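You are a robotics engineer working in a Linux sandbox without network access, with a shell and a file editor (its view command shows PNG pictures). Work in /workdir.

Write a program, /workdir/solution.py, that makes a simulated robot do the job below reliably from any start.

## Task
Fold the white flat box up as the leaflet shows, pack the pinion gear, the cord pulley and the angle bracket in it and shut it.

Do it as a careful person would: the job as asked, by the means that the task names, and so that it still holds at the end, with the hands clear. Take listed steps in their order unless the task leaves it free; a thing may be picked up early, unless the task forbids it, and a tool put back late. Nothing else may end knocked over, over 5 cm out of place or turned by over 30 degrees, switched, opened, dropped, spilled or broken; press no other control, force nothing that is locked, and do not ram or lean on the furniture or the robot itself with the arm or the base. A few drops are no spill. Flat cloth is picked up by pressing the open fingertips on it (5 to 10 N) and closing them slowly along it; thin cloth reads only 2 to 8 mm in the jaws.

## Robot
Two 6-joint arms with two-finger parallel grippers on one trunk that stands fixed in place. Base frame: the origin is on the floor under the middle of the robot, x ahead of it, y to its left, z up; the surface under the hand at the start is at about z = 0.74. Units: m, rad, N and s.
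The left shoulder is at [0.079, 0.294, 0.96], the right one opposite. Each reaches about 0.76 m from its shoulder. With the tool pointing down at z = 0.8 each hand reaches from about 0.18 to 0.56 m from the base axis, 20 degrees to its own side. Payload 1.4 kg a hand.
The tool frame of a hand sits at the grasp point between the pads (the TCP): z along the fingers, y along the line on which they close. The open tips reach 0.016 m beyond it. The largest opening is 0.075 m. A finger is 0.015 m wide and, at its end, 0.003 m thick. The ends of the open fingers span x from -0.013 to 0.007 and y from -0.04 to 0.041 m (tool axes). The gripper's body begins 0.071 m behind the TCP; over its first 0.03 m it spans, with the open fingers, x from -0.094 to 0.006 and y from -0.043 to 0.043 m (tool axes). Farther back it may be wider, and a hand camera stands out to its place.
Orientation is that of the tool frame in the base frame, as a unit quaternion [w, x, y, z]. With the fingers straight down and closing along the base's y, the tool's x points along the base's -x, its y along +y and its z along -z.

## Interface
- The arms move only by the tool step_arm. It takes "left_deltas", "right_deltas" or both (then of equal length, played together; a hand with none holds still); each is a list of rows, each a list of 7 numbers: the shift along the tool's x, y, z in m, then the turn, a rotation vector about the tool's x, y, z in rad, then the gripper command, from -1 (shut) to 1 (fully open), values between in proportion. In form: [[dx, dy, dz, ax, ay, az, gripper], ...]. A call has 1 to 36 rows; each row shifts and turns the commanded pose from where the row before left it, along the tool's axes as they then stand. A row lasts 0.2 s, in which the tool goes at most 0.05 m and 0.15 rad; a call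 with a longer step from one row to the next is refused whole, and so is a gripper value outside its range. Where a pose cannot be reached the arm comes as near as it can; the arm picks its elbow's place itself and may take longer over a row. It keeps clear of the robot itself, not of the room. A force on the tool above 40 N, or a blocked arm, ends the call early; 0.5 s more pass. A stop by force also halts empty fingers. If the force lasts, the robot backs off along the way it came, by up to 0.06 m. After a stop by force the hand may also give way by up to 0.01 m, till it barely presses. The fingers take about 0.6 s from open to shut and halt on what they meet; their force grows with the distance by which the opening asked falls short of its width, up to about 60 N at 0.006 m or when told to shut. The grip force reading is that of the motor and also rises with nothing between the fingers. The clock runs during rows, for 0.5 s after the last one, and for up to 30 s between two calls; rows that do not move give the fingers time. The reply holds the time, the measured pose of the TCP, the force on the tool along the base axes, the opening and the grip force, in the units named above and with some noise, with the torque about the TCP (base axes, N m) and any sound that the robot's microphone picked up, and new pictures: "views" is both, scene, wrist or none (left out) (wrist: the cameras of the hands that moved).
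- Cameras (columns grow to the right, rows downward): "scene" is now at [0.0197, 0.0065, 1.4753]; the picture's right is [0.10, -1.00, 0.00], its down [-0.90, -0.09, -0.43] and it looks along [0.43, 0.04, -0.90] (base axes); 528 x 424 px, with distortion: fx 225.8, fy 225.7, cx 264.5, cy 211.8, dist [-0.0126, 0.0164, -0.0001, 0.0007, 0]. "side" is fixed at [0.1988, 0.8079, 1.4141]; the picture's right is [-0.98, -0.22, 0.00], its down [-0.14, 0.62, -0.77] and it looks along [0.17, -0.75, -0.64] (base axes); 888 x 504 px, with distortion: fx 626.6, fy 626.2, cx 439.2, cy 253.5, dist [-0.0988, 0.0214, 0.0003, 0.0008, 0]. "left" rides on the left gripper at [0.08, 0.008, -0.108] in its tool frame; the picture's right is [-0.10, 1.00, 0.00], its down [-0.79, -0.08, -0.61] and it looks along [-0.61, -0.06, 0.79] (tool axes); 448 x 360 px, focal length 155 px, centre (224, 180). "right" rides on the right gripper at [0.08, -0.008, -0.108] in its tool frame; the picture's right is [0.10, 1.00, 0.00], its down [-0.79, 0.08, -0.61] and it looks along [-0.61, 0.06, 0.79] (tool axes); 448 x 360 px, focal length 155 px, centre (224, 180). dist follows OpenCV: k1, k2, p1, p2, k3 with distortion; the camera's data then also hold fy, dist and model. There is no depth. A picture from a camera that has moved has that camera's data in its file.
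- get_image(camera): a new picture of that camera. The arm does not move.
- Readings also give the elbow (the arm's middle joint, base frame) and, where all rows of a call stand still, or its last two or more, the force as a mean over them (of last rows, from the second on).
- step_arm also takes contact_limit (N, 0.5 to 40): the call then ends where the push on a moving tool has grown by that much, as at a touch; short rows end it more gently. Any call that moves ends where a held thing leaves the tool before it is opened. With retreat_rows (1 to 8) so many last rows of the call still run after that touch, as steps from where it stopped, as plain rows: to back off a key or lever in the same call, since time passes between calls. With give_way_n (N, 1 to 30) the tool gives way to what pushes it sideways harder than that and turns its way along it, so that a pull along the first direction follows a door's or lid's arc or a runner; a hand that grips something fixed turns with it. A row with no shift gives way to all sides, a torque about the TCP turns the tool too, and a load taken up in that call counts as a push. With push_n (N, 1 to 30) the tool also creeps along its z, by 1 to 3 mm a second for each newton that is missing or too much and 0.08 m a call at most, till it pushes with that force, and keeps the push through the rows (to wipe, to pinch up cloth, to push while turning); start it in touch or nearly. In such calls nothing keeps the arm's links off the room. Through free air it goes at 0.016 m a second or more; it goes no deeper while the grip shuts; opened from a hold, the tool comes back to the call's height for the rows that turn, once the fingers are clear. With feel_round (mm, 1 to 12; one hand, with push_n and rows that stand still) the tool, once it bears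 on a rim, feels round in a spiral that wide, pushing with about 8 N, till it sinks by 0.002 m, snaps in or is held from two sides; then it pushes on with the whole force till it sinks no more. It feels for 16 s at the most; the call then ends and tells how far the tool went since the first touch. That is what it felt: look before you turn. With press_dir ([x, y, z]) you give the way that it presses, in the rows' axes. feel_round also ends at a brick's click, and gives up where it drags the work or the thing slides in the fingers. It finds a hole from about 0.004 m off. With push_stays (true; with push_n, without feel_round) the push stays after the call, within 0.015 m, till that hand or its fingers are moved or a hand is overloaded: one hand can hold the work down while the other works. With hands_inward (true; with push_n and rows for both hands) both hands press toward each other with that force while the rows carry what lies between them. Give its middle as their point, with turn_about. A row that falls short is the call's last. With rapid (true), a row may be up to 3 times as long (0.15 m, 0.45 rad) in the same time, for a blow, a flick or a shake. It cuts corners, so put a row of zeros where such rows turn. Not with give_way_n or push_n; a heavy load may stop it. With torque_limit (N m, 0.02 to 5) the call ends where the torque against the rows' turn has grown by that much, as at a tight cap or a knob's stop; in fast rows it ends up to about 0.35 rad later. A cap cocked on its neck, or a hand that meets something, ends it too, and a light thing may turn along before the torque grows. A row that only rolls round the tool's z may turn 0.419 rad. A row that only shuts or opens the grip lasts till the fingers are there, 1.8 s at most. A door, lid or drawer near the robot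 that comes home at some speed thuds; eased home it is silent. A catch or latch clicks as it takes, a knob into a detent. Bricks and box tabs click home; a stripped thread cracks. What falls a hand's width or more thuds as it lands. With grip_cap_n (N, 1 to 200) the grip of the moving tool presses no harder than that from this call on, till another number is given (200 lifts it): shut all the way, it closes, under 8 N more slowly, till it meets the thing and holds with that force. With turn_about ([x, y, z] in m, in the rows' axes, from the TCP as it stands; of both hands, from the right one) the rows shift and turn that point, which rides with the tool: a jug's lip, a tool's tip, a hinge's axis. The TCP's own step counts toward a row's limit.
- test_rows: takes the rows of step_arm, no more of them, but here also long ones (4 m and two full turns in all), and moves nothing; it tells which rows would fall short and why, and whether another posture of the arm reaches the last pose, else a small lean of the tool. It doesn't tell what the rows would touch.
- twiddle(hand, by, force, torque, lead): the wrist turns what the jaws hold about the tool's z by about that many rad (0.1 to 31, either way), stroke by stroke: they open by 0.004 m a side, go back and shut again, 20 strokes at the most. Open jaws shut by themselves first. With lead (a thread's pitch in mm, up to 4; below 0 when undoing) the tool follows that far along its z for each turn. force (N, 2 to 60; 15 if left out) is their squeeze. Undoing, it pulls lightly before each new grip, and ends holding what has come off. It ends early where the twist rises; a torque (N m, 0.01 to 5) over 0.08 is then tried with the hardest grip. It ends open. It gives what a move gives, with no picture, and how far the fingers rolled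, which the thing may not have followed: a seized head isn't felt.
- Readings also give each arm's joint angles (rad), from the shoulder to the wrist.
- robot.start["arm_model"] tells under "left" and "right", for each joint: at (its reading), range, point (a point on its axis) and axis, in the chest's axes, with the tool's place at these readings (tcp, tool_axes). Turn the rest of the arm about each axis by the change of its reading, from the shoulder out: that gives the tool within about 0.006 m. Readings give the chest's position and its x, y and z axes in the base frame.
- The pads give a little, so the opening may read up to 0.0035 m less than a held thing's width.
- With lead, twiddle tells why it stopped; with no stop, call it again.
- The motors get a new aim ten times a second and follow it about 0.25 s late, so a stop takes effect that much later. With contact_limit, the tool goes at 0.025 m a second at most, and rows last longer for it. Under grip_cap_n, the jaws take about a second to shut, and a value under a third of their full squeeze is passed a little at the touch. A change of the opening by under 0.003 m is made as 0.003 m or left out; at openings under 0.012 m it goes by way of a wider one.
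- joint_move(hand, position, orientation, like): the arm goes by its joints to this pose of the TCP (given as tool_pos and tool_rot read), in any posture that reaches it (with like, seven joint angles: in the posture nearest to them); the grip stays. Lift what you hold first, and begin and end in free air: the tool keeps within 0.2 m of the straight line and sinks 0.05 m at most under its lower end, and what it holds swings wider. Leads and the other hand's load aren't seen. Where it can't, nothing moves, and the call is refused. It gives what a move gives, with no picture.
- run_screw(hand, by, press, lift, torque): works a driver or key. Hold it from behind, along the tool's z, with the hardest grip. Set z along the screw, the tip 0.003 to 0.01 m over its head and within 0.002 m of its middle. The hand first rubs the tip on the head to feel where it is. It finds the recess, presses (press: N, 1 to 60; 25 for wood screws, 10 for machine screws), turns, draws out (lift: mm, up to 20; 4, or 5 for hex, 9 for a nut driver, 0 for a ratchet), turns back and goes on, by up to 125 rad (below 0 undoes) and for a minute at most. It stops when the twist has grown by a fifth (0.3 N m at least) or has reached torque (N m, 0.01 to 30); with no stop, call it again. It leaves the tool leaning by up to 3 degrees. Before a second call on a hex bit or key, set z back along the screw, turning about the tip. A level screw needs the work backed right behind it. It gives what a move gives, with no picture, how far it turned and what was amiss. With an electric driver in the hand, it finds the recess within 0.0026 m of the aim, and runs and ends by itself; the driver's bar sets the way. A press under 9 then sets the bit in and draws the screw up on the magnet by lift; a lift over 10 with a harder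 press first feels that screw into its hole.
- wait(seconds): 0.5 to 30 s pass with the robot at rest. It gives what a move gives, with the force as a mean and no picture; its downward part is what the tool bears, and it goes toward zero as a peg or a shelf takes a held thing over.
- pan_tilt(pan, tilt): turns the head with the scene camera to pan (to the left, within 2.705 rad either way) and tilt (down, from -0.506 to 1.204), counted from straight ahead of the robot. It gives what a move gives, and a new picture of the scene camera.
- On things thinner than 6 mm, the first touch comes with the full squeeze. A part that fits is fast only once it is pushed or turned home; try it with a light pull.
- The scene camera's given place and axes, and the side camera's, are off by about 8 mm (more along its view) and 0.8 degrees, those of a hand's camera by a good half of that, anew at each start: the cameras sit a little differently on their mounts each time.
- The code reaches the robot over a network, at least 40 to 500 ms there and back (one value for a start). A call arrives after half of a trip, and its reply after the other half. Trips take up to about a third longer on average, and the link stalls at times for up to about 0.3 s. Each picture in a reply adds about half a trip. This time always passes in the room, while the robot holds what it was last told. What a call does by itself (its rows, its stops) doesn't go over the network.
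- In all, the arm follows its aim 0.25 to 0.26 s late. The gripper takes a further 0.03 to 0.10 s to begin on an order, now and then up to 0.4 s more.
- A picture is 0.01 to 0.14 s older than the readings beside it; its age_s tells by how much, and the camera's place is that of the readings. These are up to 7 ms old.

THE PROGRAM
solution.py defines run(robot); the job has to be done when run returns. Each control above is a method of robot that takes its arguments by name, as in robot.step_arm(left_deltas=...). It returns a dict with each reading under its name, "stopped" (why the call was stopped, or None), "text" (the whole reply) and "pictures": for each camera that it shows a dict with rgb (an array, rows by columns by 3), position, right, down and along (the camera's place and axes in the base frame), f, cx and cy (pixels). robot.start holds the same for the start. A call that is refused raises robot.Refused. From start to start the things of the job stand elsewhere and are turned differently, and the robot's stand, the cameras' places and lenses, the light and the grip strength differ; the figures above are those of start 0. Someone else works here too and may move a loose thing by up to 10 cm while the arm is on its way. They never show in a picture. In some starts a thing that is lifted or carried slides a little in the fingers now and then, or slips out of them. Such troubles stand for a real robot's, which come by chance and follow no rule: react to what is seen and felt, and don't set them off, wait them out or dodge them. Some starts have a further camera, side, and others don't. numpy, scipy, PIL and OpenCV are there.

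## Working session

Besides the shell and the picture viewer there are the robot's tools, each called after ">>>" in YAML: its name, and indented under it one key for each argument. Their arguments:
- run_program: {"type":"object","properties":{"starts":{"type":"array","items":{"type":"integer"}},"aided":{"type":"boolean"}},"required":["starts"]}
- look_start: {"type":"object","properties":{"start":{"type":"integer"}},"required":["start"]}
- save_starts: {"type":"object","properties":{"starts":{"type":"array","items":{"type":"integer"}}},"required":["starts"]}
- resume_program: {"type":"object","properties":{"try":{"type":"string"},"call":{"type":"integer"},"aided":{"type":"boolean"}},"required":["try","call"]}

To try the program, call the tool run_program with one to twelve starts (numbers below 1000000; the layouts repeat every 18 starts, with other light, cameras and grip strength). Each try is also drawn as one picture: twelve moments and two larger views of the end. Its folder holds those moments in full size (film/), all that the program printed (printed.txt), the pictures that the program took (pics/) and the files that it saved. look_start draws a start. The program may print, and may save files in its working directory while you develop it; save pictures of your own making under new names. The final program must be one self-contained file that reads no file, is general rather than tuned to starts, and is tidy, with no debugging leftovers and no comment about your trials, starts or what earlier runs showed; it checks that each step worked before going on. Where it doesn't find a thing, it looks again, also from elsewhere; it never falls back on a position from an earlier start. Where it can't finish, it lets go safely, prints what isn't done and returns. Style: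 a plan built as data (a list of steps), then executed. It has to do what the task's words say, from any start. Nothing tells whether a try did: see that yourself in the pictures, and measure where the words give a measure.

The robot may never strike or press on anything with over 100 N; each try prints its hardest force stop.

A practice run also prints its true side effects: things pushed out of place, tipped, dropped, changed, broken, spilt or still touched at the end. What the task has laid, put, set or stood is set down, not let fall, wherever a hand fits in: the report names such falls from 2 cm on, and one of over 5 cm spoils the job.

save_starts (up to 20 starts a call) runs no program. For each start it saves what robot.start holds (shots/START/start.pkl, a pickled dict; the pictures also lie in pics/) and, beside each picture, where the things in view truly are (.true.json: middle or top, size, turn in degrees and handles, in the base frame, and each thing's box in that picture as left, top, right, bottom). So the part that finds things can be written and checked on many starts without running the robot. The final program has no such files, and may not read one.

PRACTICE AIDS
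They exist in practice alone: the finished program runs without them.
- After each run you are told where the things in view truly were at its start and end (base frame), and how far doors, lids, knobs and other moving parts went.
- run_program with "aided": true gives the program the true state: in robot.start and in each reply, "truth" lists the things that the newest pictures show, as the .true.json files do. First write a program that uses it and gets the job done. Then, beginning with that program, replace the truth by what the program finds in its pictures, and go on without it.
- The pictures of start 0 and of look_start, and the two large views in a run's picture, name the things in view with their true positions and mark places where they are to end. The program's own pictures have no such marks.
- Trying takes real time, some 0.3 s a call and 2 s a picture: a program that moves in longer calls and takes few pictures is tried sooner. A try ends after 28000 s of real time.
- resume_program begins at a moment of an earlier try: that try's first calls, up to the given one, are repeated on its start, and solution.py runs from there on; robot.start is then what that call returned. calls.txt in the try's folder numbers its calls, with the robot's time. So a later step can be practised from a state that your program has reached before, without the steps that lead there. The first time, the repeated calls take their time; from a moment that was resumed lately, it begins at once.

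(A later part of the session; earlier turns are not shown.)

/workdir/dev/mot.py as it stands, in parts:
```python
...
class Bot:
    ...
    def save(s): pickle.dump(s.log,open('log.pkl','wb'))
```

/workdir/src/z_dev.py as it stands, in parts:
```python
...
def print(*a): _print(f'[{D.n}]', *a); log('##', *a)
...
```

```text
truly, parts that move: white flat box left side turns from 90 (shut) to 0 (open) degrees: 0 at the start, 0 to 142.7 on the way, 89.8 at the end; white flat box left front ear turns from 90 (shut) to 0 (open) degrees: 0 at the start, -19.3 to 148.5 on the way, 89.4 at the end; white flat box left back ear turns from 90 (shut) to 0 (open) degrees: 0 at the start, -19.3 to 146.7 on the way, 89.2 at the end; white flat box front wall turns from 90 (shut) to 0 (open) degrees: -0 at the start, -0 to 90.7 on the way, 89.2 at the end; white flat box wall top turns from 90 (shut) to 0 (open) degrees: -0 at the start, -0 to 98.3 on the way, 86.9 at the end; white flat box inner wall turns from 90 (shut) to 0 (open) degrees: 0 at the start, 0 to 109.9 on the way, 92 at the end; white flat box back wall turns from 90 (shut) to 0 (open) degrees: -0 at the start, -3.2 to 90.8 on the way, 86.3 at the end; white flat box right front ear turns from 90 (shut) to 0 (open) degrees: 0 at the start, -28 to 148.8 on the way, 89.5 at the end
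The box is folded, packed and shut.

start 203: the program ran to its end; ended at 698 s after 315 calls; force stops 1, the hardest at 40 N; side effects: none; picture: runs/080_start203/film.png
truly, at the start (base frame, m): white flat box middle [0.326, -0.022, 0.741], turned -68.0 degrees; pinion gear middle [0.318, 0.199, 0.751], turned 121.0 degrees; white flat box inside top [0.327, -0.022, 0.743], turned -68.0 degrees; cord pulley middle [0.202, -0.224, 0.75], turned 76.0 degrees; angle bracket middle [0.3, -0.235, 0.751], turned 76.0 degrees; white flat box left side middle [0.286, 0.075, 0.741], turned to 0.0 degrees (shut 90.0, open 0.0); white flat box left back ear middle [0.361, 0.105, 0.741], turned to 0.0 degrees (shut 90.0, open 0.0); white flat box back wall middle [0.401, 0.008, 0.741], turned to -0.0 degrees (shut 90.0, open 0.0); white flat box left front ear middle [0.21, 0.044, 0.741], turned to 0.0 degrees (shut 90.0, open 0.0); white flat box left lid wing middle [0.438, 0.126, 0.741], turned to 0.0 degrees (shut 90.0, open 0.0); white flat box front wall middle [0.25, -0.053, 0.741], turned to -0.0 degrees (shut 90.0, open 0.0); white flat box right front ear middle [0.289, -0.15, 0.741], turned to 0.0 degrees (shut 90.0, open 0.0); white flat box lid middle [0.472, 0.037, 0.741], turned to -0.0 degrees (shut 90.0, open 0.0); white flat box wall top middle [0.23, -0.061, 0.741], turned to -0.0 degrees (shut 90.0, open 0.0); white flat box right side middle [0.365, -0.12, 0.741], turned to 0.0 degrees (shut 90.0, open 0.0); white flat box inner wall middle [0.21, -0.069, 0.741], turned to 0.0 degrees (shut 90.0, open 0.0)
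truly, at the end (base frame, m): white flat box middle [0.379, -0.021, 0.741], turned 0.0 degrees; pinion gear middle [0.329, -0.021, 0.754], turned 134.0 degrees; white flat box inside top [0.379, -0.019, 0.743], turned 0.0 degrees; cord pulley middle [0.365, 0.01, 0.753], turned 105.0 degrees; angle bracket middle [0.415, -0.03, 0.754], turned -1.0 degrees; white flat box wall top middle [0.379, -0.081, 0.779], turned to 84.9 degrees (shut 90.0, open 0.0); white flat box left front ear middle [0.315, -0.081, 0.76], turned to 89.5 degrees (shut 90.0, open 0.0); white flat box front wall middle [0.379, -0.084, 0.76], turned to 89.2 degrees (shut 90.0, open 0.0); white flat box inner wall middle [0.379, -0.077, 0.761], turned to 94.1 degrees (shut 90.0, open 0.0); white flat box lid flap middle [0.379, -0.072, 0.759], turned to 82.6 degrees (shut 90.0, open 0.0); white flat box right front ear middle [0.443, -0.08, 0.76], turned to 89.5 degrees (shut 90.0, open 0.0); white flat box left back ear middle [0.313, 0.038, 0.76], turned to 89.2 degrees (shut 90.0, open 0.0); white flat box left side middle [0.292, -0.022, 0.76], turned to 89.8 degrees (shut 90.0, open 0.0); white flat box back wall middle [0.378, 0.043, 0.76], turned to 86.3 degrees (shut 90.0, open 0.0); white flat box left lid wing middle [0.297, -0.016, 0.762], turned to 90.5 degrees (shut 90.0, open 0.0); white flat box lid middle [0.379, -0.014, 0.776], turned to 96.4 degrees (shut 90.0, open 0.0)
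truly, parts that move: white flat box left side turns from 90 (shut) to 0 (open) degrees: 0 at the start, 0 to 145.8 on the way, 89.8 at the end; white flat box left back ear turns from 90 (shut) to 0 (open) degrees: 0 at the start, -27.7 to 145.8 on the way, 89.2 at the end; white flat box back wall turns from 90 (shut) to 0 (open) degrees: -0 at the start, -3.1 to 90.9 on the way, 86.3 at the end; white flat box left front ear turns from 90 (shut) to 0 (open) degrees: 0 at the start, -27.8 to 148.8 on the way, 89.5 at the end; white flat box left lid wing turns from 90 (shut) to 0 (open) degrees: 0 at the start, 0 to 152.5 on the way, 90.5 at the end; white flat box front wall turns from 90 (shut) to 0 (open) degrees: -0 at the start, -0.1 to 90.7 on the way, 89.2 at the end; white flat box right front ear turns from 90 (shut) to 0 (open) degrees: 0 at the start, -17.7 to 148.4 on the way, 89.5 at the end; white flat box lid turns from 90 (shut) to 0 (open) degrees: -0 at the start, -2 to 96.4 on the way, 96.4 at the end
The box is folded, packed and shut.

start 204: the program ran to its end; ended at 701 s after 316 calls; force stops 0; side effects: none; picture: runs/080_start204/film.png
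truly, at the start (base frame, m): white flat box middle [0.321, 0.126, 0.741], turned -94.0 degrees; pinion gear middle [0.254, 0.312, 0.751], turned 0.0 degrees; white flat box inside top [0.323, 0.126, 0.743], turned -94.0 degrees; cord pulley middle [0.334, -0.133, 0.75], turned -103.0 degrees; angle bracket middle [0.203, -0.077, 0.751], turned -107.0 degrees; white flat box left side middle [0.329, 0.231, 0.741], turned to 0.0 degrees (shut 90.0, open 0.0); white flat box left front ear middle [0.247, 0.237, 0.741], turned to 0.0 degrees (shut 90.0, open 0.0); white flat box left back ear middle [0.409, 0.225, 0.741], turned to 0.0 degrees (shut 90.0, open 0.0); white flat box right side middle [0.314, 0.021, 0.741], turned to 0.0 degrees (shut 90.0, open 0.0); white flat box right back ear middle [0.394, 0.016, 0.741], turned to 0.0 degrees (shut 90.0, open 0.0); white flat box front wall middle [0.24, 0.132, 0.741], turned to -0.0 degrees (shut 90.0, open 0.0); white flat box right front ear middle [0.232, 0.027, 0.741], turned to 0.0 degrees (shut 90.0, open 0.0); white flat box wall top middle [0.219, 0.133, 0.741], turned to -0.0 degrees (shut 90.0, open 0.0); white flat box back wall middle [0.402, 0.12, 0.741], turned to -0.0 degrees (shut 90.0, open 0.0); white flat box inner wall middle [0.197, 0.135, 0.741], turned to 0.0 degrees (shut 90.0, open 0.0); white flat box left lid wing middle [0.488, 0.21, 0.741], turned to 0.0 degrees (shut 90.0, open 0.0)
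truly, at the end (base frame, m): white flat box middle [0.365, -0.026, 0.741], turned 0.0 degrees; pinion gear middle [0.312, -0.022, 0.754], turned -62.0 degrees; white flat box inside top [0.365, -0.025, 0.743], turned 0.0 degrees; cord pulley middle [0.355, 0.007, 0.753], turned -119.0 degrees; angle bracket middle [0.386, -0.031, 0.754], turned -179.0 degrees; white flat box wall top middle [0.365, -0.086, 0.779], turned to 87.8 degrees (shut 90.0, open 0.0); white flat box left front ear middle [0.301, -0.086, 0.76], turned to 89.4 degrees (shut 90.0, open 0.0); white flat box front wall middle [0.365, -0.089, 0.76], turned to 89.2 degrees (shut 90.0, open 0.0); white flat box inner wall middle [0.365, -0.082, 0.761], turned to 91.2 degrees (shut 90.0, open 0.0); white flat box lid flap middle [0.365, -0.077, 0.759], turned to 82.5 degrees (shut 90.0, open 0.0); white flat box right front ear middle [0.429, -0.086, 0.76], turned to 89.5 degrees (shut 90.0, open 0.0); white flat box left back ear middle [0.3, 0.033, 0.76], turned to 89.2 degrees (shut 90.0, open 0.0); white flat box left side middle [0.279, -0.026, 0.76], turned to 89.8 degrees (shut 90.0, open 0.0); white flat box back wall middle [0.365, 0.037, 0.76], turned to 86.2 degrees (shut 90.0, open 0.0); white flat box left lid wing middle [0.283, -0.02, 0.762], turned to 91.0 degrees (shut 90.0, open 0.0); white flat box lid middle [0.365, -0.019, 0.776], turned to 96.5 degrees (shut 90.0, open 0.0)
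truly, parts that move: white flat box left side turns from 90 (shut) to 0 (open) degrees: 0 at the start, 0 to 147 on the way, 89.8 at the end; white flat box left front ear turns from 90 (shut) to 0 (open) degrees: 0 at the start, -31.2 to 149.3 on the way, 89.4 at the end; white flat box left back ear turns from 90 (shut) to 0 (open) degrees: 0 at the start, -31.2 to 144.9 on the way, 89.2 at the end; white flat box right side turns from 90 (shut) to 0 (open) degrees: 0 at the start, 0 to 146.7 on the way, 88.8 at the end; white flat box right back ear turns from 90 (shut) to 0 (open) degrees: 0 at the start, -29.4 to 147.9 on the way, 89.2 at the end; white flat box front wall turns from 90 (shut) to 0 (open) degrees: -0 at the start, -0 to 90.7 on the way, 89.2 at the end; white flat box right front ear turns from 90 (shut) to 0 (open) degrees: 0 at the start, -29.5 to 148 on the way, 89.5 at the end; white flat box wall top turns from 90 (shut) to 0 (open) degrees: -0 at the start, -0 to 98.4 on the way, 87.8 at the end
Could not turn the left ears in: an arm fell short of its aim
The box is folded, packed and shut.

start 205: the program ran to its end; ended at 757 s after 314 calls; force stops 1, the hardest at 40 N; side effects: none; picture: runs/080_start205/film.png
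truly, at the start (base frame, m): white flat box middle [0.405, -0.035, 0.741], turned -72.0 degrees; pinion gear middle [0.261, 0.198, 0.751], turned 120.0 degrees; white flat box inside top [0.406, -0.035, 0.743], turned -72.0 degrees; cord pulley middle [0.422, -0.251, 0.75], turned -29.0 degrees; angle bracket middle [0.299, -0.209, 0.751], turned -119.0 degrees; white flat box left front ear middle [0.294, 0.039, 0.741], turned to 0.0 degrees (shut 90.0, open 0.0); white flat box left side middle [0.372, 0.065, 0.741], turned to 0.0 degrees (shut 90.0, open 0.0); white flat box wall top middle [0.307, -0.067, 0.741], turned to -0.0 degrees (shut 90.0, open 0.0); white flat box front wall middle [0.327, -0.06, 0.741], turned to -0.0 degrees (shut 90.0, open 0.0); white flat box inner wall middle [0.286, -0.074, 0.741], turned to 0.0 degrees (shut 90.0, open 0.0); white flat box right front ear middle [0.359, -0.16, 0.741], turned to 0.0 degrees (shut 90.0, open 0.0); white flat box left back ear middle [0.448, 0.089, 0.741], turned to 0.0 degrees (shut 90.0, open 0.0); white flat box right side middle [0.437, -0.135, 0.741], turned to 0.0 degrees (shut 90.0, open 0.0); white flat box back wall middle [0.482, -0.01, 0.741], turned to -0.0 degrees (shut 90.0, open 0.0); white flat box left lid wing middle [0.527, 0.105, 0.741], turned to 0.0 degrees (shut 90.0, open 0.0); white flat box right back ear middle [0.514, -0.11, 0.741], turned to 0.0 degrees (shut 90.0, open 0.0)
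truly, at the end (base frame, m): white flat box middle [0.369, -0.036, 0.741], turned -2.0 degrees; pinion gear middle [0.315, -0.031, 0.754], turned 180.0 degrees; white flat box inside top [0.369, -0.035, 0.743], turned -2.0 degrees; cord pulley middle [0.357, -0.005, 0.753], turned -30.0 degrees; angle bracket middle [0.39, -0.048, 0.754], turned 178.0 degrees; white flat box wall top middle [0.367, -0.096, 0.779], turned to 86.8 degrees (shut 90.0, open 0.0); white flat box left front ear middle [0.303, -0.093, 0.76], turned to 89.5 degrees (shut 90.0, open 0.0); white flat box front wall middle [0.366, -0.099, 0.76], turned to 89.2 degrees (shut 90.0, open 0.0); white flat box inner wall middle [0.367, -0.092, 0.761], turned to 92.1 degrees (shut 90.0, open 0.0); white flat box lid flap middle [0.367, -0.087, 0.76], turned to 83.0 degrees (shut 90.0, open 0.0); white flat box right front ear middle [0.43, -0.099, 0.76], turned to 89.5 degrees (shut 90.0, open 0.0); white flat box left back ear middle [0.306, 0.026, 0.76], turned to 89.2 degrees (shut 90.0, open 0.0); white flat box back wall middle [0.372, 0.027, 0.76], turned to 86.2 degrees (shut 90.0, open 0.0); white flat box left side middle [0.283, -0.033, 0.76], turned to 89.8 degrees (shut 90.0, open 0.0); white flat box left lid wing middle [0.287, -0.028, 0.763], turned to 90.5 degrees (shut 90.0, open 0.0); white flat box lid middle [0.369, -0.029, 0.776], turned to 96.0 degrees (shut 90.0, open 0.0)
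truly, parts that move: white flat box left front ear turns from 90 (shut) to 0 (open) degrees: 0 at the start, -17.8 to 149.4 on the way, 89.5 at the end; white flat box left side turns from 90 (shut) to 0 (open) degrees: 0 at the start, 0 to 142.1 on the way, 89.8 at the end; white flat box wall top turns from 90 (shut) to 0 (open) degrees: -0 at the start, -0 to 98.4 on the way, 86.8 at the end; white flat box front wall turns from 90 (shut) to 0 (open) degrees: -0 at the start, -0.1 to 90.9 on the way, 89.2 at the end; white flat box inner wall turns from 90 (shut) to 0 (open) degrees: 0 at the start, 0 to 110.5 on the way, 92.1 at the end; white flat box right front ear turns from 90 (shut) to 0 (open) degrees: 0 at the start, -32.2 to 149.7 on the way, 89.5 at the end; white flat box left back ear turns from 90 (shut) to 0 (open) degrees: 0 at the start, -17.8 to 146.7 on the way, 89.2 at the end; white flat box right side turns from 90 (shut) to 0 (open) degrees: 0 at the start, 0 to 147.3 on the way, 89.8 at the end
The box is folded, packed and shut.

start 206: the program ran to its end; ended at 694 s after 301 calls; force stops 0; side effects: none; picture: runs/080_start206/film.png
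truly, at the start (base frame, m): white flat box middle [0.438, -0.009, 0.741], turned -114.0 degrees; pinion gear middle [0.284, 0.156, 0.751], turned -149.0 degrees; white flat box inside top [0.439, -0.01, 0.743], turned -114.0 degrees; cord pulley middle [0.433, -0.247, 0.75], turned 110.0 degrees; angle bracket middle [0.324, -0.347, 0.751], turned -70.0 degrees; white flat box inner wall middle [0.324, 0.042, 0.741], turned to 0.0 degrees (shut 90.0, open 0.0); white flat box wall top middle [0.343, 0.033, 0.741], turned to -0.0 degrees (shut 90.0, open 0.0); white flat box front wall middle [0.363, 0.024, 0.741], turned to -0.0 degrees (shut 90.0, open 0.0); white flat box right front ear middle [0.32, -0.071, 0.741], turned to 0.0 degrees (shut 90.0, open 0.0); white flat box left front ear middle [0.406, 0.12, 0.741], turned to 0.0 degrees (shut 90.0, open 0.0); white flat box right side middle [0.395, -0.105, 0.741], turned to 0.0 degrees (shut 90.0, open 0.0); white flat box left side middle [0.481, 0.087, 0.741], turned to 0.0 degrees (shut 90.0, open 0.0); white flat box back wall middle [0.512, -0.043, 0.741], turned to -0.0 degrees (shut 90.0, open 0.0); white flat box right back ear middle [0.468, -0.138, 0.741], turned to 0.0 degrees (shut 90.0, open 0.0); white flat box left back ear middle [0.554, 0.053, 0.741], turned to 0.0 degrees (shut 90.0, open 0.0); white flat box right lid wing middle [0.544, -0.162, 0.741], turned to 0.0 degrees (shut 90.0, open 0.0)
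truly, at the end (base frame, m): white flat box middle [0.377, -0.032, 0.741], turned -2.0 degrees; pinion gear middle [0.326, -0.028, 0.754], turned -106.0 degrees; white flat box inside top [0.377, -0.03, 0.743], turned -2.0 degrees; cord pulley middle [0.369, 0.002, 0.753], turned 111.0 degrees; angle bracket middle [0.412, -0.04, 0.754], turned -2.0 degrees; white flat box wall top middle [0.375, -0.091, 0.779], turned to 86.6 degrees (shut 90.0, open 0.0); white flat box left front ear middle [0.311, -0.088, 0.76], turned to 89.5 degrees (shut 90.0, open 0.0); white flat box front wall middle [0.375, -0.094, 0.76], turned to 89.2 degrees (shut 90.0, open 0.0); white flat box inner wall middle [0.375, -0.087, 0.761], turned to 92.3 degrees (shut 90.0, open 0.0); white flat box lid flap middle [0.375, -0.083, 0.758], turned to 82.1 degrees (shut 90.0, open 0.0); white flat box right front ear middle [0.438, -0.093, 0.76], turned to 89.5 degrees (shut 90.0, open 0.0); white flat box left back ear middle [0.314, 0.03, 0.76], turned to 89.6 degrees (shut 90.0, open 0.0); white flat box back wall middle [0.38, 0.032, 0.76], turned to 86.4 degrees (shut 90.0, open 0.0); white flat box left side middle [0.291, -0.028, 0.76], turned to 89.8 degrees (shut 90.0, open 0.0); white flat box lid middle [0.377, -0.024, 0.775], turned to 96.9 degrees (shut 90.0, open 0.0); white flat box left lid wing middle [0.295, -0.023, 0.762], turned to 90.5 degrees (shut 90.0, open 0.0)
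truly, parts that move: white flat box inner wall turns from 90 (shut) to 0 (open) degrees: 0 at the start, 0 to 111 on the way, 92.3 at the end; white flat box wall top turns from 90 (shut) to 0 (open) degrees: -0 at the start, -0 to 98.3 on the way, 86.6 at the end; white flat box front wall turns from 90 (shut) to 0 (open) degrees: -0 at the start, -0.1 to 90.7 on the way, 89.2 at the end; white flat box right front ear turns from 90 (shut) to 0 (open) degrees: 0 at the start, -24 to 149.5 on the way, 89.5 at the end; white flat box left front ear turns from 90 (shut) to 0 (open) degrees: 0 at the start, -21.7 to 148.6 on the way, 89.5 at the end; white flat box right side turns from 90 (shut) to 0 (open) degrees: 0 at the start, 0 to 144.4 on the way, 88.7 at the end; white flat box left side turns from 90 (shut) to 0 (open) degrees: 0 at the start, 0 to 143.6 on the way, 89.8 at the end; white flat box back wall turns from 90 (shut) to 0 (open) degrees: -0 at the start, -5.2 to 90.9 on the way, 86.4 at the end
The box is folded, packed and shut.

start 207: the program ran to its end; ended at 649 s after 298 calls; force stops 1, the hardest at 40 N; side effects: none; picture: runs/080_start207/film.png
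truly, at the start (base frame, m): white flat box middle [0.38, -0.029, 0.741], turned -101.0 degrees; pinion gear middle [0.405, 0.187, 0.751], turned -20.0 degrees; white flat box inside top [0.382, -0.03, 0.743], turned -101.0 degrees; cord pulley middle [0.406, -0.218, 0.75], turned -96.0 degrees; angle bracket middle [0.34, -0.349, 0.751], turned -107.0 degrees; white flat box inner wall middle [0.258, -0.005, 0.741], turned to 0.0 degrees (shut 90.0, open 0.0); white flat box wall top middle [0.279, -0.009, 0.741], turned to -0.0 degrees (shut 90.0, open 0.0); white flat box front wall middle [0.3, -0.013, 0.741], turned to -0.0 degrees (shut 90.0, open 0.0); white flat box left front ear middle [0.32, 0.09, 0.741], turned to 0.0 degrees (shut 90.0, open 0.0); white flat box left side middle [0.401, 0.074, 0.741], turned to 0.0 degrees (shut 90.0, open 0.0); white flat box right front ear middle [0.279, -0.116, 0.741], turned to 0.0 degrees (shut 90.0, open 0.0); white flat box right side middle [0.36, -0.132, 0.741], turned to 0.0 degrees (shut 90.0, open 0.0); white flat box back wall middle [0.46, -0.045, 0.741], turned to -0.0 degrees (shut 90.0, open 0.0); white flat box left back ear middle [0.479, 0.058, 0.741], turned to 0.0 degrees (shut 90.0, open 0.0); white flat box right back ear middle [0.439, -0.148, 0.741], turned to 0.0 degrees (shut 90.0, open 0.0); white flat box lid middle [0.534, -0.06, 0.741], turned to -0.0 degrees (shut 90.0, open 0.0)
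truly, at the end (base frame, m): white flat box middle [0.369, -0.023, 0.741], turned 1.0 degrees; pinion gear middle [0.316, -0.024, 0.754], turned -7.0 degrees; white flat box inside top [0.369, -0.021, 0.743], turned 1.0 degrees; cord pulley middle [0.355, 0.003, 0.753], turned -96.0 degrees; angle bracket middle [0.391, -0.031, 0.754], turned -177.0 degrees; white flat box wall top middle [0.37, -0.083, 0.779], turned to 86.9 degrees (shut 90.0, open 0.0); white flat box left front ear middle [0.306, -0.084, 0.76], turned to 89.5 degrees (shut 90.0, open 0.0); white flat box front wall middle [0.37, -0.086, 0.76], turned to 89.2 degrees (shut 90.0, open 0.0); white flat box inner wall middle [0.37, -0.079, 0.761], turned to 92.0 degrees (shut 90.0, open 0.0); white flat box lid flap middle [0.37, -0.074, 0.758], turned to 82.4 degrees (shut 90.0, open 0.0); white flat box left side middle [0.282, -0.025, 0.76], turned to 89.8 degrees (shut 90.0, open 0.0); white flat box left lid wing middle [0.287, -0.019, 0.762], turned to 91.3 degrees (shut 90.0, open 0.0); white flat box left back ear middle [0.302, 0.035, 0.76], turned to 89.2 degrees (shut 90.0, open 0.0); white flat box lid middle [0.369, -0.016, 0.775], turned to 96.7 degrees (shut 90.0, open 0.0); white flat box back wall middle [0.368, 0.041, 0.76], turned to 86.3 degrees (shut 90.0, open 0.0); white flat box right back ear middle [0.433, 0.038, 0.76], turned to 89.2 degrees (shut 90.0, open 0.0)
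truly, parts that move: white flat box inner wall turns from 90 (shut) to 0 (open) degrees: 0 at the start, -1.2 to 110.1 on the way, 92 at the end; white flat box wall top turns from 90 (shut) to 0 (open) degrees: -0 at the start, -0 to 99.3 on the way, 86.9 at the end; white flat box front wall turns from 90 (shut) to 0 (open) degrees: -0 at the start, -0 to 90.7 on the way, 89.2 at the end; white flat box left front ear turns from 90 (shut) to 0 (open) degrees: 0 at the start, -25.8 to 149 on the way, 89.5 at the end; white flat box left side turns from 90 (shut) to 0 (open) degrees: 0 at the start, 0 to 145.1 on the way, 89.8 at the end; white flat box right front ear turns from 90 (shut) to 0 (open) degrees: 0 at the start, -25.1 to 149 on the way, 89.4 at the end; white flat box right side turns from 90 (shut) to 0 (open) degrees: 0 at the start, 0 to 144.8 on the way, 88.7 at the end; white flat box back wall turns from 90 (shut) to 0 (open) degrees: -0 at the start, -5 to 90.8 on the way, 86.3 at the end
The box is folded, packed and shut.

start 208: the program ran to its end; ended at 755 s after 341 calls; force stops 0; side effects: none; picture: runs/080_start208/film.png
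truly, at the start (base frame, m): white flat box middle [0.445, -0.141, 0.741], turned -3.0 degrees; pinion gear middle [0.307, 0.138, 0.751], turned 80.0 degrees; white flat box inside top [0.445, -0.14, 0.743], turned -3.0 degrees; cord pulley middle [0.304, -0.295, 0.75], turned 50.0 degrees; angle bracket middle [0.47, -0.345, 0.751], turned -133.0 degrees; white flat box left lid wing middle [0.359, 0.024, 0.741], turned to 0.0 degrees (shut 90.0, open 0.0); white flat box left back ear middle [0.345, -0.055, 0.741], turned to 0.0 degrees (shut 90.0, open 0.0); white flat box lid middle [0.454, 0.016, 0.741], turned to -0.0 degrees (shut 90.0, open 0.0); white flat box lid flap middle [0.459, 0.087, 0.741], turned to 0.0 degrees (shut 90.0, open 0.0); white flat box left side middle [0.34, -0.135, 0.741], turned to 0.0 degrees (shut 90.0, open 0.0); white flat box left front ear middle [0.335, -0.217, 0.741], turned to 0.0 degrees (shut 90.0, open 0.0); white flat box back wall middle [0.45, -0.06, 0.741], turned to -0.0 degrees (shut 90.0, open 0.0); white flat box inner wall middle [0.437, -0.266, 0.741], turned to 0.0 degrees (shut 90.0, open 0.0); white flat box wall top middle [0.439, -0.244, 0.741], turned to -0.0 degrees (shut 90.0, open 0.0); white flat box front wall middle [0.44, -0.222, 0.741], turned to -0.0 degrees (shut 90.0, open 0.0); white flat box right lid wing middle [0.55, 0.013, 0.741], turned to 0.0 degrees (shut 90.0, open 0.0)
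truly, at the end (base frame, m): white flat box middle [0.37, -0.037, 0.741], turned -2.0 degrees; pinion gear middle [0.319, -0.033, 0.754], turned 94.0 degrees; white flat box inside top [0.37, -0.035, 0.743], turned -2.0 degrees; cord pulley middle [0.361, -0.005, 0.753], turned 51.0 degrees; angle bracket middle [0.39, -0.044, 0.754], turned 179.0 degrees; white flat box wall top middle [0.367, -0.096, 0.779], turned to 87.3 degrees (shut 90.0, open 0.0); white flat box left front ear middle [0.303, -0.093, 0.76], turned to 89.5 degrees (shut 90.0, open 0.0); white flat box front wall middle [0.367, -0.099, 0.76], turned to 89.2 degrees (shut 90.0, open 0.0); white flat box inner wall middle [0.367, -0.092, 0.761], turned to 91.6 degrees (shut 90.0, open 0.0); white flat box lid flap middle [0.368, -0.088, 0.758], turned to 82.2 degrees (shut 90.0, open 0.0); white flat box right front ear middle [0.431, -0.099, 0.76], turned to 89.5 degrees (shut 90.0, open 0.0); white flat box left back ear middle [0.307, 0.025, 0.76], turned to 89.8 degrees (shut 90.0, open 0.0); white flat box back wall middle [0.372, 0.027, 0.76], turned to 86.4 degrees (shut 90.0, open 0.0); white flat box left side middle [0.283, -0.033, 0.76], turned to 89.8 degrees (shut 90.0, open 0.0); white flat box left lid wing middle [0.288, -0.028, 0.762], turned to 90.4 degrees (shut 90.0, open 0.0); white flat box lid middle [0.37, -0.029, 0.775], turned to 96.9 degrees (shut 90.0, open 0.0)
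truly, parts that move: white flat box left lid wing turns from 90 (shut) to 0 (open) degrees: 0 at the start, 0 to 153 on the way, 90.4 at the end; white flat box left back ear turns from 90 (shut) to 0 (open) degrees: 0 at the start, -17.8 to 146.4 on the way, 89.8 at the end; white flat box lid turns from 90 (shut) to 0 (open) degrees: -0 at the start, -0.1 to 96.9 on the way, 96.9 at the end; white flat box lid flap turns from 90 (shut) to 0 (open) degrees: 0 at the start, -12.6 to 116.9 on the way, 82.2 at the end; white flat box left side turns from 90 (shut) to 0 (open) degrees: 0 at the start, 0 to 142.2 on the way, 89.8 at the end; white flat box left front ear turns from 90 (shut) to 0 (open) degrees: 0 at the start, -17.8 to 148.4 on the way, 89.5 at the end; white flat box back wall turns from 90 (shut) to 0 (open) degrees: -0 at the start, -3.1 to 90.9 on the way, 86.4 at the end; white flat box inner wall turns from 90 (shut) to 0 (open) degrees: 0 at the start, -1.3 to 109.5 on the way, 91.6 at the end
The box is folded, packed and shut.

start 209: the program ran to its end; ended at 692 s after 309 calls; force stops 0; side effects: none; picture: runs/080_start209/film.png
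truly, at the start (base frame, m): white flat box middle [0.366, 0.115, 0.741], turned -93.0 degrees; pinion gear middle [0.287, 0.308, 0.751], turned -7.0 degrees; white flat box inside top [0.368, 0.115, 0.743], turned -93.0 degrees; cord pulley middle [0.269, -0.054, 0.75], turned -51.0 degrees; angle bracket middle [0.289, -0.119, 0.751], turned 85.0 degrees; white flat box left front ear middle [0.29, 0.224, 0.741], turned to 0.0 degrees (shut 90.0, open 0.0); white flat box right front ear middle [0.279, 0.014, 0.741], turned to 0.0 degrees (shut 90.0, open 0.0); white flat box left side middle [0.372, 0.22, 0.741], turned to 0.0 degrees (shut 90.0, open 0.0); white flat box right side middle [0.361, 0.01, 0.741], turned to 0.0 degrees (shut 90.0, open 0.0); white flat box front wall middle [0.285, 0.119, 0.741], turned to -0.0 degrees (shut 90.0, open 0.0); white flat box wall top middle [0.263, 0.12, 0.741], turned to -0.0 degrees (shut 90.0, open 0.0); white flat box inner wall middle [0.242, 0.121, 0.741], turned to 0.0 degrees (shut 90.0, open 0.0); white flat box left back ear middle [0.452, 0.215, 0.741], turned to 0.0 degrees (shut 90.0, open 0.0); white flat box right back ear middle [0.441, 0.006, 0.741], turned to 0.0 degrees (shut 90.0, open 0.0); white flat box back wall middle [0.447, 0.111, 0.741], turned to -0.0 degrees (shut 90.0, open 0.0); white flat box left lid wing middle [0.531, 0.202, 0.741], turned to 0.0 degrees (shut 90.0, open 0.0)
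truly, at the end (base frame, m): white flat box middle [0.369, -0.036, 0.741], turned -4.0 degrees; pinion gear middle [0.316, -0.03, 0.754], turned -53.0 degrees; white flat box inside top [0.369, -0.034, 0.743], turned -4.0 degrees; cord pulley middle [0.359, -0.004, 0.753], turned -110.0 degrees; angle bracket middle [0.408, -0.048, 0.754], turned -5.0 degrees; white flat box wall top middle [0.365, -0.095, 0.779], turned to 86.9 degrees (shut 90.0, open 0.0); white flat box left front ear middle [0.301, -0.091, 0.76], turned to 89.5 degrees (shut 90.0, open 0.0); white flat box front wall middle [0.364, -0.099, 0.76], turned to 89.2 degrees (shut 90.0, open 0.0); white flat box inner wall middle [0.365, -0.091, 0.761], turned to 92.0 degrees (shut 90.0, open 0.0); white flat box lid flap middle [0.365, -0.087, 0.758], turned to 82.1 degrees (shut 90.0, open 0.0); white flat box right front ear middle [0.428, -0.1, 0.76], turned to 89.5 degrees (shut 90.0, open 0.0); white flat box left back ear middle [0.308, 0.028, 0.76], turned to 89.2 degrees (shut 90.0, open 0.0); white flat box back wall middle [0.373, 0.028, 0.76], turned to 86.3 degrees (shut 90.0, open 0.0); white flat box left side middle [0.283, -0.03, 0.76], turned to 89.9 degrees (shut 90.0, open 0.0); white flat box lid middle [0.369, -0.028, 0.775], turned to 97.0 degrees (shut 90.0, open 0.0); white flat box left lid wing middle [0.288, -0.024, 0.762], turned to 90.0 degrees (shut 90.0, open 0.0)
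truly, parts that move: white flat box left front ear turns from 90 (shut) to 0 (open) degrees: 0 at the start, -13.4 to 148.7 on the way, 89.5 at the end; white flat box right front ear turns from 90 (shut) to 0 (open) degrees: 0 at the start, -31.3 to 147.8 on the way, 89.5 at the end; white flat box left side turns from 90 (shut) to 0 (open) degrees: 0 at the start, 0 to 140.5 on the way, 89.9 at the end; white flat box right side turns from 90 (shut) to 0 (open) degrees: 0 at the start, 0 to 147.1 on the way, 88.7 at the end; white flat box front wall turns from 90 (shut) to 0 (open) degrees: -0 at the start, -0 to 90.8 on the way, 89.2 at the end; white flat box wall top turns from 90 (shut) to 0 (open) degrees: -0 at the start, -0 to 99.2 on the way, 86.9 at the end; white flat box inner wall turns from 90 (shut) to 0 (open) degrees: 0 at the start, 0 to 109.3 on the way, 92 at the end; white flat box left back ear turns from 90 (shut) to 0 (open) degrees: 0 at the start, -13.4 to 150.3 on the way, 89.2 at the end
The box is folded, packed and shut.

start 210: the program ran to its end; ended at 675 s after 305 calls; force stops 0; side effects: none; picture: runs/080_start210/film.png
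truly, at the start (base frame, m): white flat box middle [0.276, -0.071, 0.741], turned -94.0 degrees; pinion gear middle [0.463, 0.112, 0.751], turned 81.0 degrees; white flat box inside top [0.278, -0.071, 0.743], turned -94.0 degrees; cord pulley middle [0.382, -0.277, 0.75], turned -163.0 degrees; angle bracket middle [0.238, -0.252, 0.751], turned 166.0 degrees; white flat box left side middle [0.283, 0.034, 0.741], turned to 0.0 degrees (shut 90.0, open 0.0); white flat box left front ear middle [0.202, 0.039, 0.741], turned to 0.0 degrees (shut 90.0, open 0.0); white flat box right back ear middle [0.349, -0.181, 0.741], turned to 0.0 degrees (shut 90.0, open 0.0); white flat box left back ear middle [0.364, 0.028, 0.741], turned to 0.0 degrees (shut 90.0, open 0.0); white flat box right side middle [0.269, -0.176, 0.741], turned to 0.0 degrees (shut 90.0, open 0.0); white flat box front wall middle [0.195, -0.065, 0.741], turned to -0.0 degrees (shut 90.0, open 0.0); white flat box right lid wing middle [0.429, -0.178, 0.741], turned to 0.0 degrees (shut 90.0, open 0.0); white flat box wall top middle [0.173, -0.064, 0.741], turned to -0.0 degrees (shut 90.0, open 0.0); white flat box back wall middle [0.357, -0.077, 0.741], turned to -0.0 degrees (shut 90.0, open 0.0); white flat box inner wall middle [0.152, -0.062, 0.741], turned to -0.0 degrees (shut 90.0, open 0.0); white flat box right front ear middle [0.187, -0.17, 0.741], turned to 0.0 degrees (shut 90.0, open 0.0)
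truly, at the end (base frame, m): white flat box middle [0.374, -0.021, 0.741], turned 0.0 degrees; pinion gear middle [0.323, -0.017, 0.754], turned 97.0 degrees; white flat box inside top [0.374, -0.019, 0.743], turned 0.0 degrees; cord pulley middle [0.362, 0.011, 0.753], turned -163.0 degrees; angle bracket middle [0.393, -0.029, 0.754], turned 180.0 degrees; white flat box wall top middle [0.374, -0.08, 0.779], turned to 85.7 degrees (shut 90.0, open 0.0); white flat box left front ear middle [0.31, -0.08, 0.76], turned to 89.5 degrees (shut 90.0, open 0.0); white flat box front wall middle [0.374, -0.083, 0.76], turned to 89.2 degrees (shut 90.0, open 0.0); white flat box inner wall middle [0.374, -0.076, 0.761], turned to 93.1 degrees (shut 90.0, open 0.0); white flat box lid flap middle [0.374, -0.072, 0.758], turned to 82.2 degrees (shut 90.0, open 0.0); white flat box right front ear middle [0.438, -0.08, 0.76], turned to 89.5 degrees (shut 90.0, open 0.0); white flat box left back ear middle [0.309, 0.039, 0.76], turned to 89.2 degrees (shut 90.0, open 0.0); white flat box back wall middle [0.374, 0.043, 0.76], turned to 86.3 degrees (shut 90.0, open 0.0); white flat box left side middle [0.287, -0.02, 0.76], turned to 89.8 degrees (shut 90.0, open 0.0); white flat box left lid wing middle [0.292, -0.015, 0.762], turned to 90.8 degrees (shut 90.0, open 0.0); white flat box lid middle [0.374, -0.013, 0.775], turned to 96.9 degrees (shut 90.0, open 0.0)
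truly, parts that move: white flat box left side turns from 90 (shut) to 0 (open) degrees: 0 at the start, 0 to 144.8 on the way, 89.8 at the end; white flat box left front ear turns from 90 (shut) to 0 (open) degrees: 0 at the start, -25.1 to 148.4 on the way, 89.5 at the end; white flat box right back ear turns from 90 (shut) to 0 (open) degrees: 0 at the start, -27.4 to 146 on the way, 89.2 at the end; white flat box left back ear turns from 90 (shut) to 0 (open) degrees: 0 at the start, -25 to 148.2 on the way, 89.2 at the end; white flat box right side turns from 90 (shut) to 0 (open) degrees: 0 at the start, 0 to 145.7 on the way, 88.6 at the end; white flat box front wall turns from 90 (shut) to 0 (open) degrees: -0 at the start, -0 to 90.7 on the way, 89.2 at the end; white flat box right lid wing turns from 90 (shut) to 0 (open) degrees: 0 at the start, 0 to 151.8 on the way, 89.7 at the end; white flat box wall top turns from 90 (shut) to 0 (open) degrees: -0 at the start, -0 to 98.6 on the way, 85.7 at the end
The box is folded, packed and shut.

start 211: the program ran to its end; ended at 674 s after 310 calls; force stops 0; side effects: none; picture: runs/080_start211/film.png
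truly, at the start (base frame, m): white flat box middle [0.365, 0.139, 0.741], turned -126.0 degrees; pinion gear middle [0.446, 0.39, 0.751], turned 56.0 degrees; white flat box inside top [0.366, 0.138, 0.743], turned -126.0 degrees; cord pulley middle [0.454, -0.157, 0.75], turned -17.0 degrees; angle bracket middle [0.274, -0.168, 0.751], turned -115.0 degrees; white flat box front wall middle [0.299, 0.187, 0.741], turned to -0.0 degrees (shut 90.0, open 0.0); white flat box wall top middle [0.282, 0.2, 0.741], turned to -0.0 degrees (shut 90.0, open 0.0); white flat box left front ear middle [0.361, 0.272, 0.741], turned to 0.0 degrees (shut 90.0, open 0.0); white flat box inner wall middle [0.264, 0.212, 0.741], turned to -0.0 degrees (shut 90.0, open 0.0); white flat box left side middle [0.427, 0.223, 0.741], turned to 0.0 degrees (shut 90.0, open 0.0); white flat box right front ear middle [0.237, 0.103, 0.741], turned to -0.0 degrees (shut 90.0, open 0.0); white flat box back wall middle [0.43, 0.091, 0.741], turned to -0.0 degrees (shut 90.0, open 0.0); white flat box right side middle [0.303, 0.054, 0.741], turned to 0.0 degrees (shut 90.0, open 0.0); white flat box left back ear middle [0.492, 0.176, 0.741], turned to 0.0 degrees (shut 90.0, open 0.0); white flat box right back ear middle [0.368, 0.007, 0.741], turned to 0.0 degrees (shut 90.0, open 0.0); white flat box right lid wing middle [0.437, -0.033, 0.741], turned to 0.0 degrees (shut 90.0, open 0.0)
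truly, at the end (base frame, m): white flat box middle [0.378, -0.018, 0.741], turned 1.0 degrees; pinion gear middle [0.326, -0.017, 0.754], turned 55.0 degrees; white flat box inside top [0.378, -0.017, 0.743], turned 1.0 degrees; cord pulley middle [0.368, 0.014, 0.753], turned -32.0 degrees; angle bracket middle [0.399, -0.026, 0.754], turned -178.0 degrees; white flat box wall top middle [0.378, -0.078, 0.779], turned to 86.6 degrees (shut 90.0, open 0.0); white flat box left front ear middle [0.314, -0.078, 0.76], turned to 89.5 degrees (shut 90.0, open 0.0); white flat box front wall middle [0.378, -0.081, 0.76], turned to 89.2 degrees (shut 90.0, open 0.0); white flat box inner wall middle [0.378, -0.074, 0.761], turned to 92.3 degrees (shut 90.0, open 0.0); white flat box lid flap middle [0.378, -0.069, 0.758], turned to 82.2 degrees (shut 90.0, open 0.0); white flat box right front ear middle [0.442, -0.077, 0.76], turned to 89.5 degrees (shut 90.0, open 0.0); white flat box left back ear middle [0.312, 0.04, 0.76], turned to 89.2 degrees (shut 90.0, open 0.0); white flat box left side middle [0.291, -0.019, 0.76], turned to 89.9 degrees (shut 90.0, open 0.0); white flat box left lid wing middle [0.296, -0.014, 0.762], turned to 90.9 degrees (shut 90.0, open 0.0); white flat box back wall middle [0.377, 0.046, 0.76], turned to 86.3 degrees (shut 90.0, open 0.0); white flat box lid middle [0.377, -0.011, 0.775], turned to 96.9 degrees (shut 90.0, open 0.0)
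truly, parts that move: white flat box front wall turns from 90 (shut) to 0 (open) degrees: -0 at the start, -0.1 to 90.7 on the way, 89.2 at the end; white flat box wall top turns from 90 (shut) to 0 (open) degrees: -0 at the start, -0 to 98.3 on the way, 86.6 at the end; white flat box left front ear turns from 90 (shut) to 0 (open) degrees: 0 at the start, -28.1 to 149.1 on the way, 89.5 at the end; white flat box inner wall turns from 90 (shut) to 0 (open) degrees: -0 at the start, -0 to 108.9 on the way, 92.3 at the end; white flat box left side turns from 90 (shut) to 0 (open) degrees: 0 at the start, 0 to 146.4 on the way, 89.9 at the end; white flat box right front ear turns from 90 (shut) to 0 (open) degrees: -0 at the start, -23.4 to 148 on the way, 89.5 at the end; white flat box back wall turns from 90 (shut) to 0 (open) degrees: -0 at the start, -5.8 to 90.9 on the way, 86.3 at the end; white flat box right side turns from 90 (shut) to 0 (open) degrees: 0 at the start, 0 to 144.2 on the way, 88.7 at the end
The box is folded, packed and shut.
```

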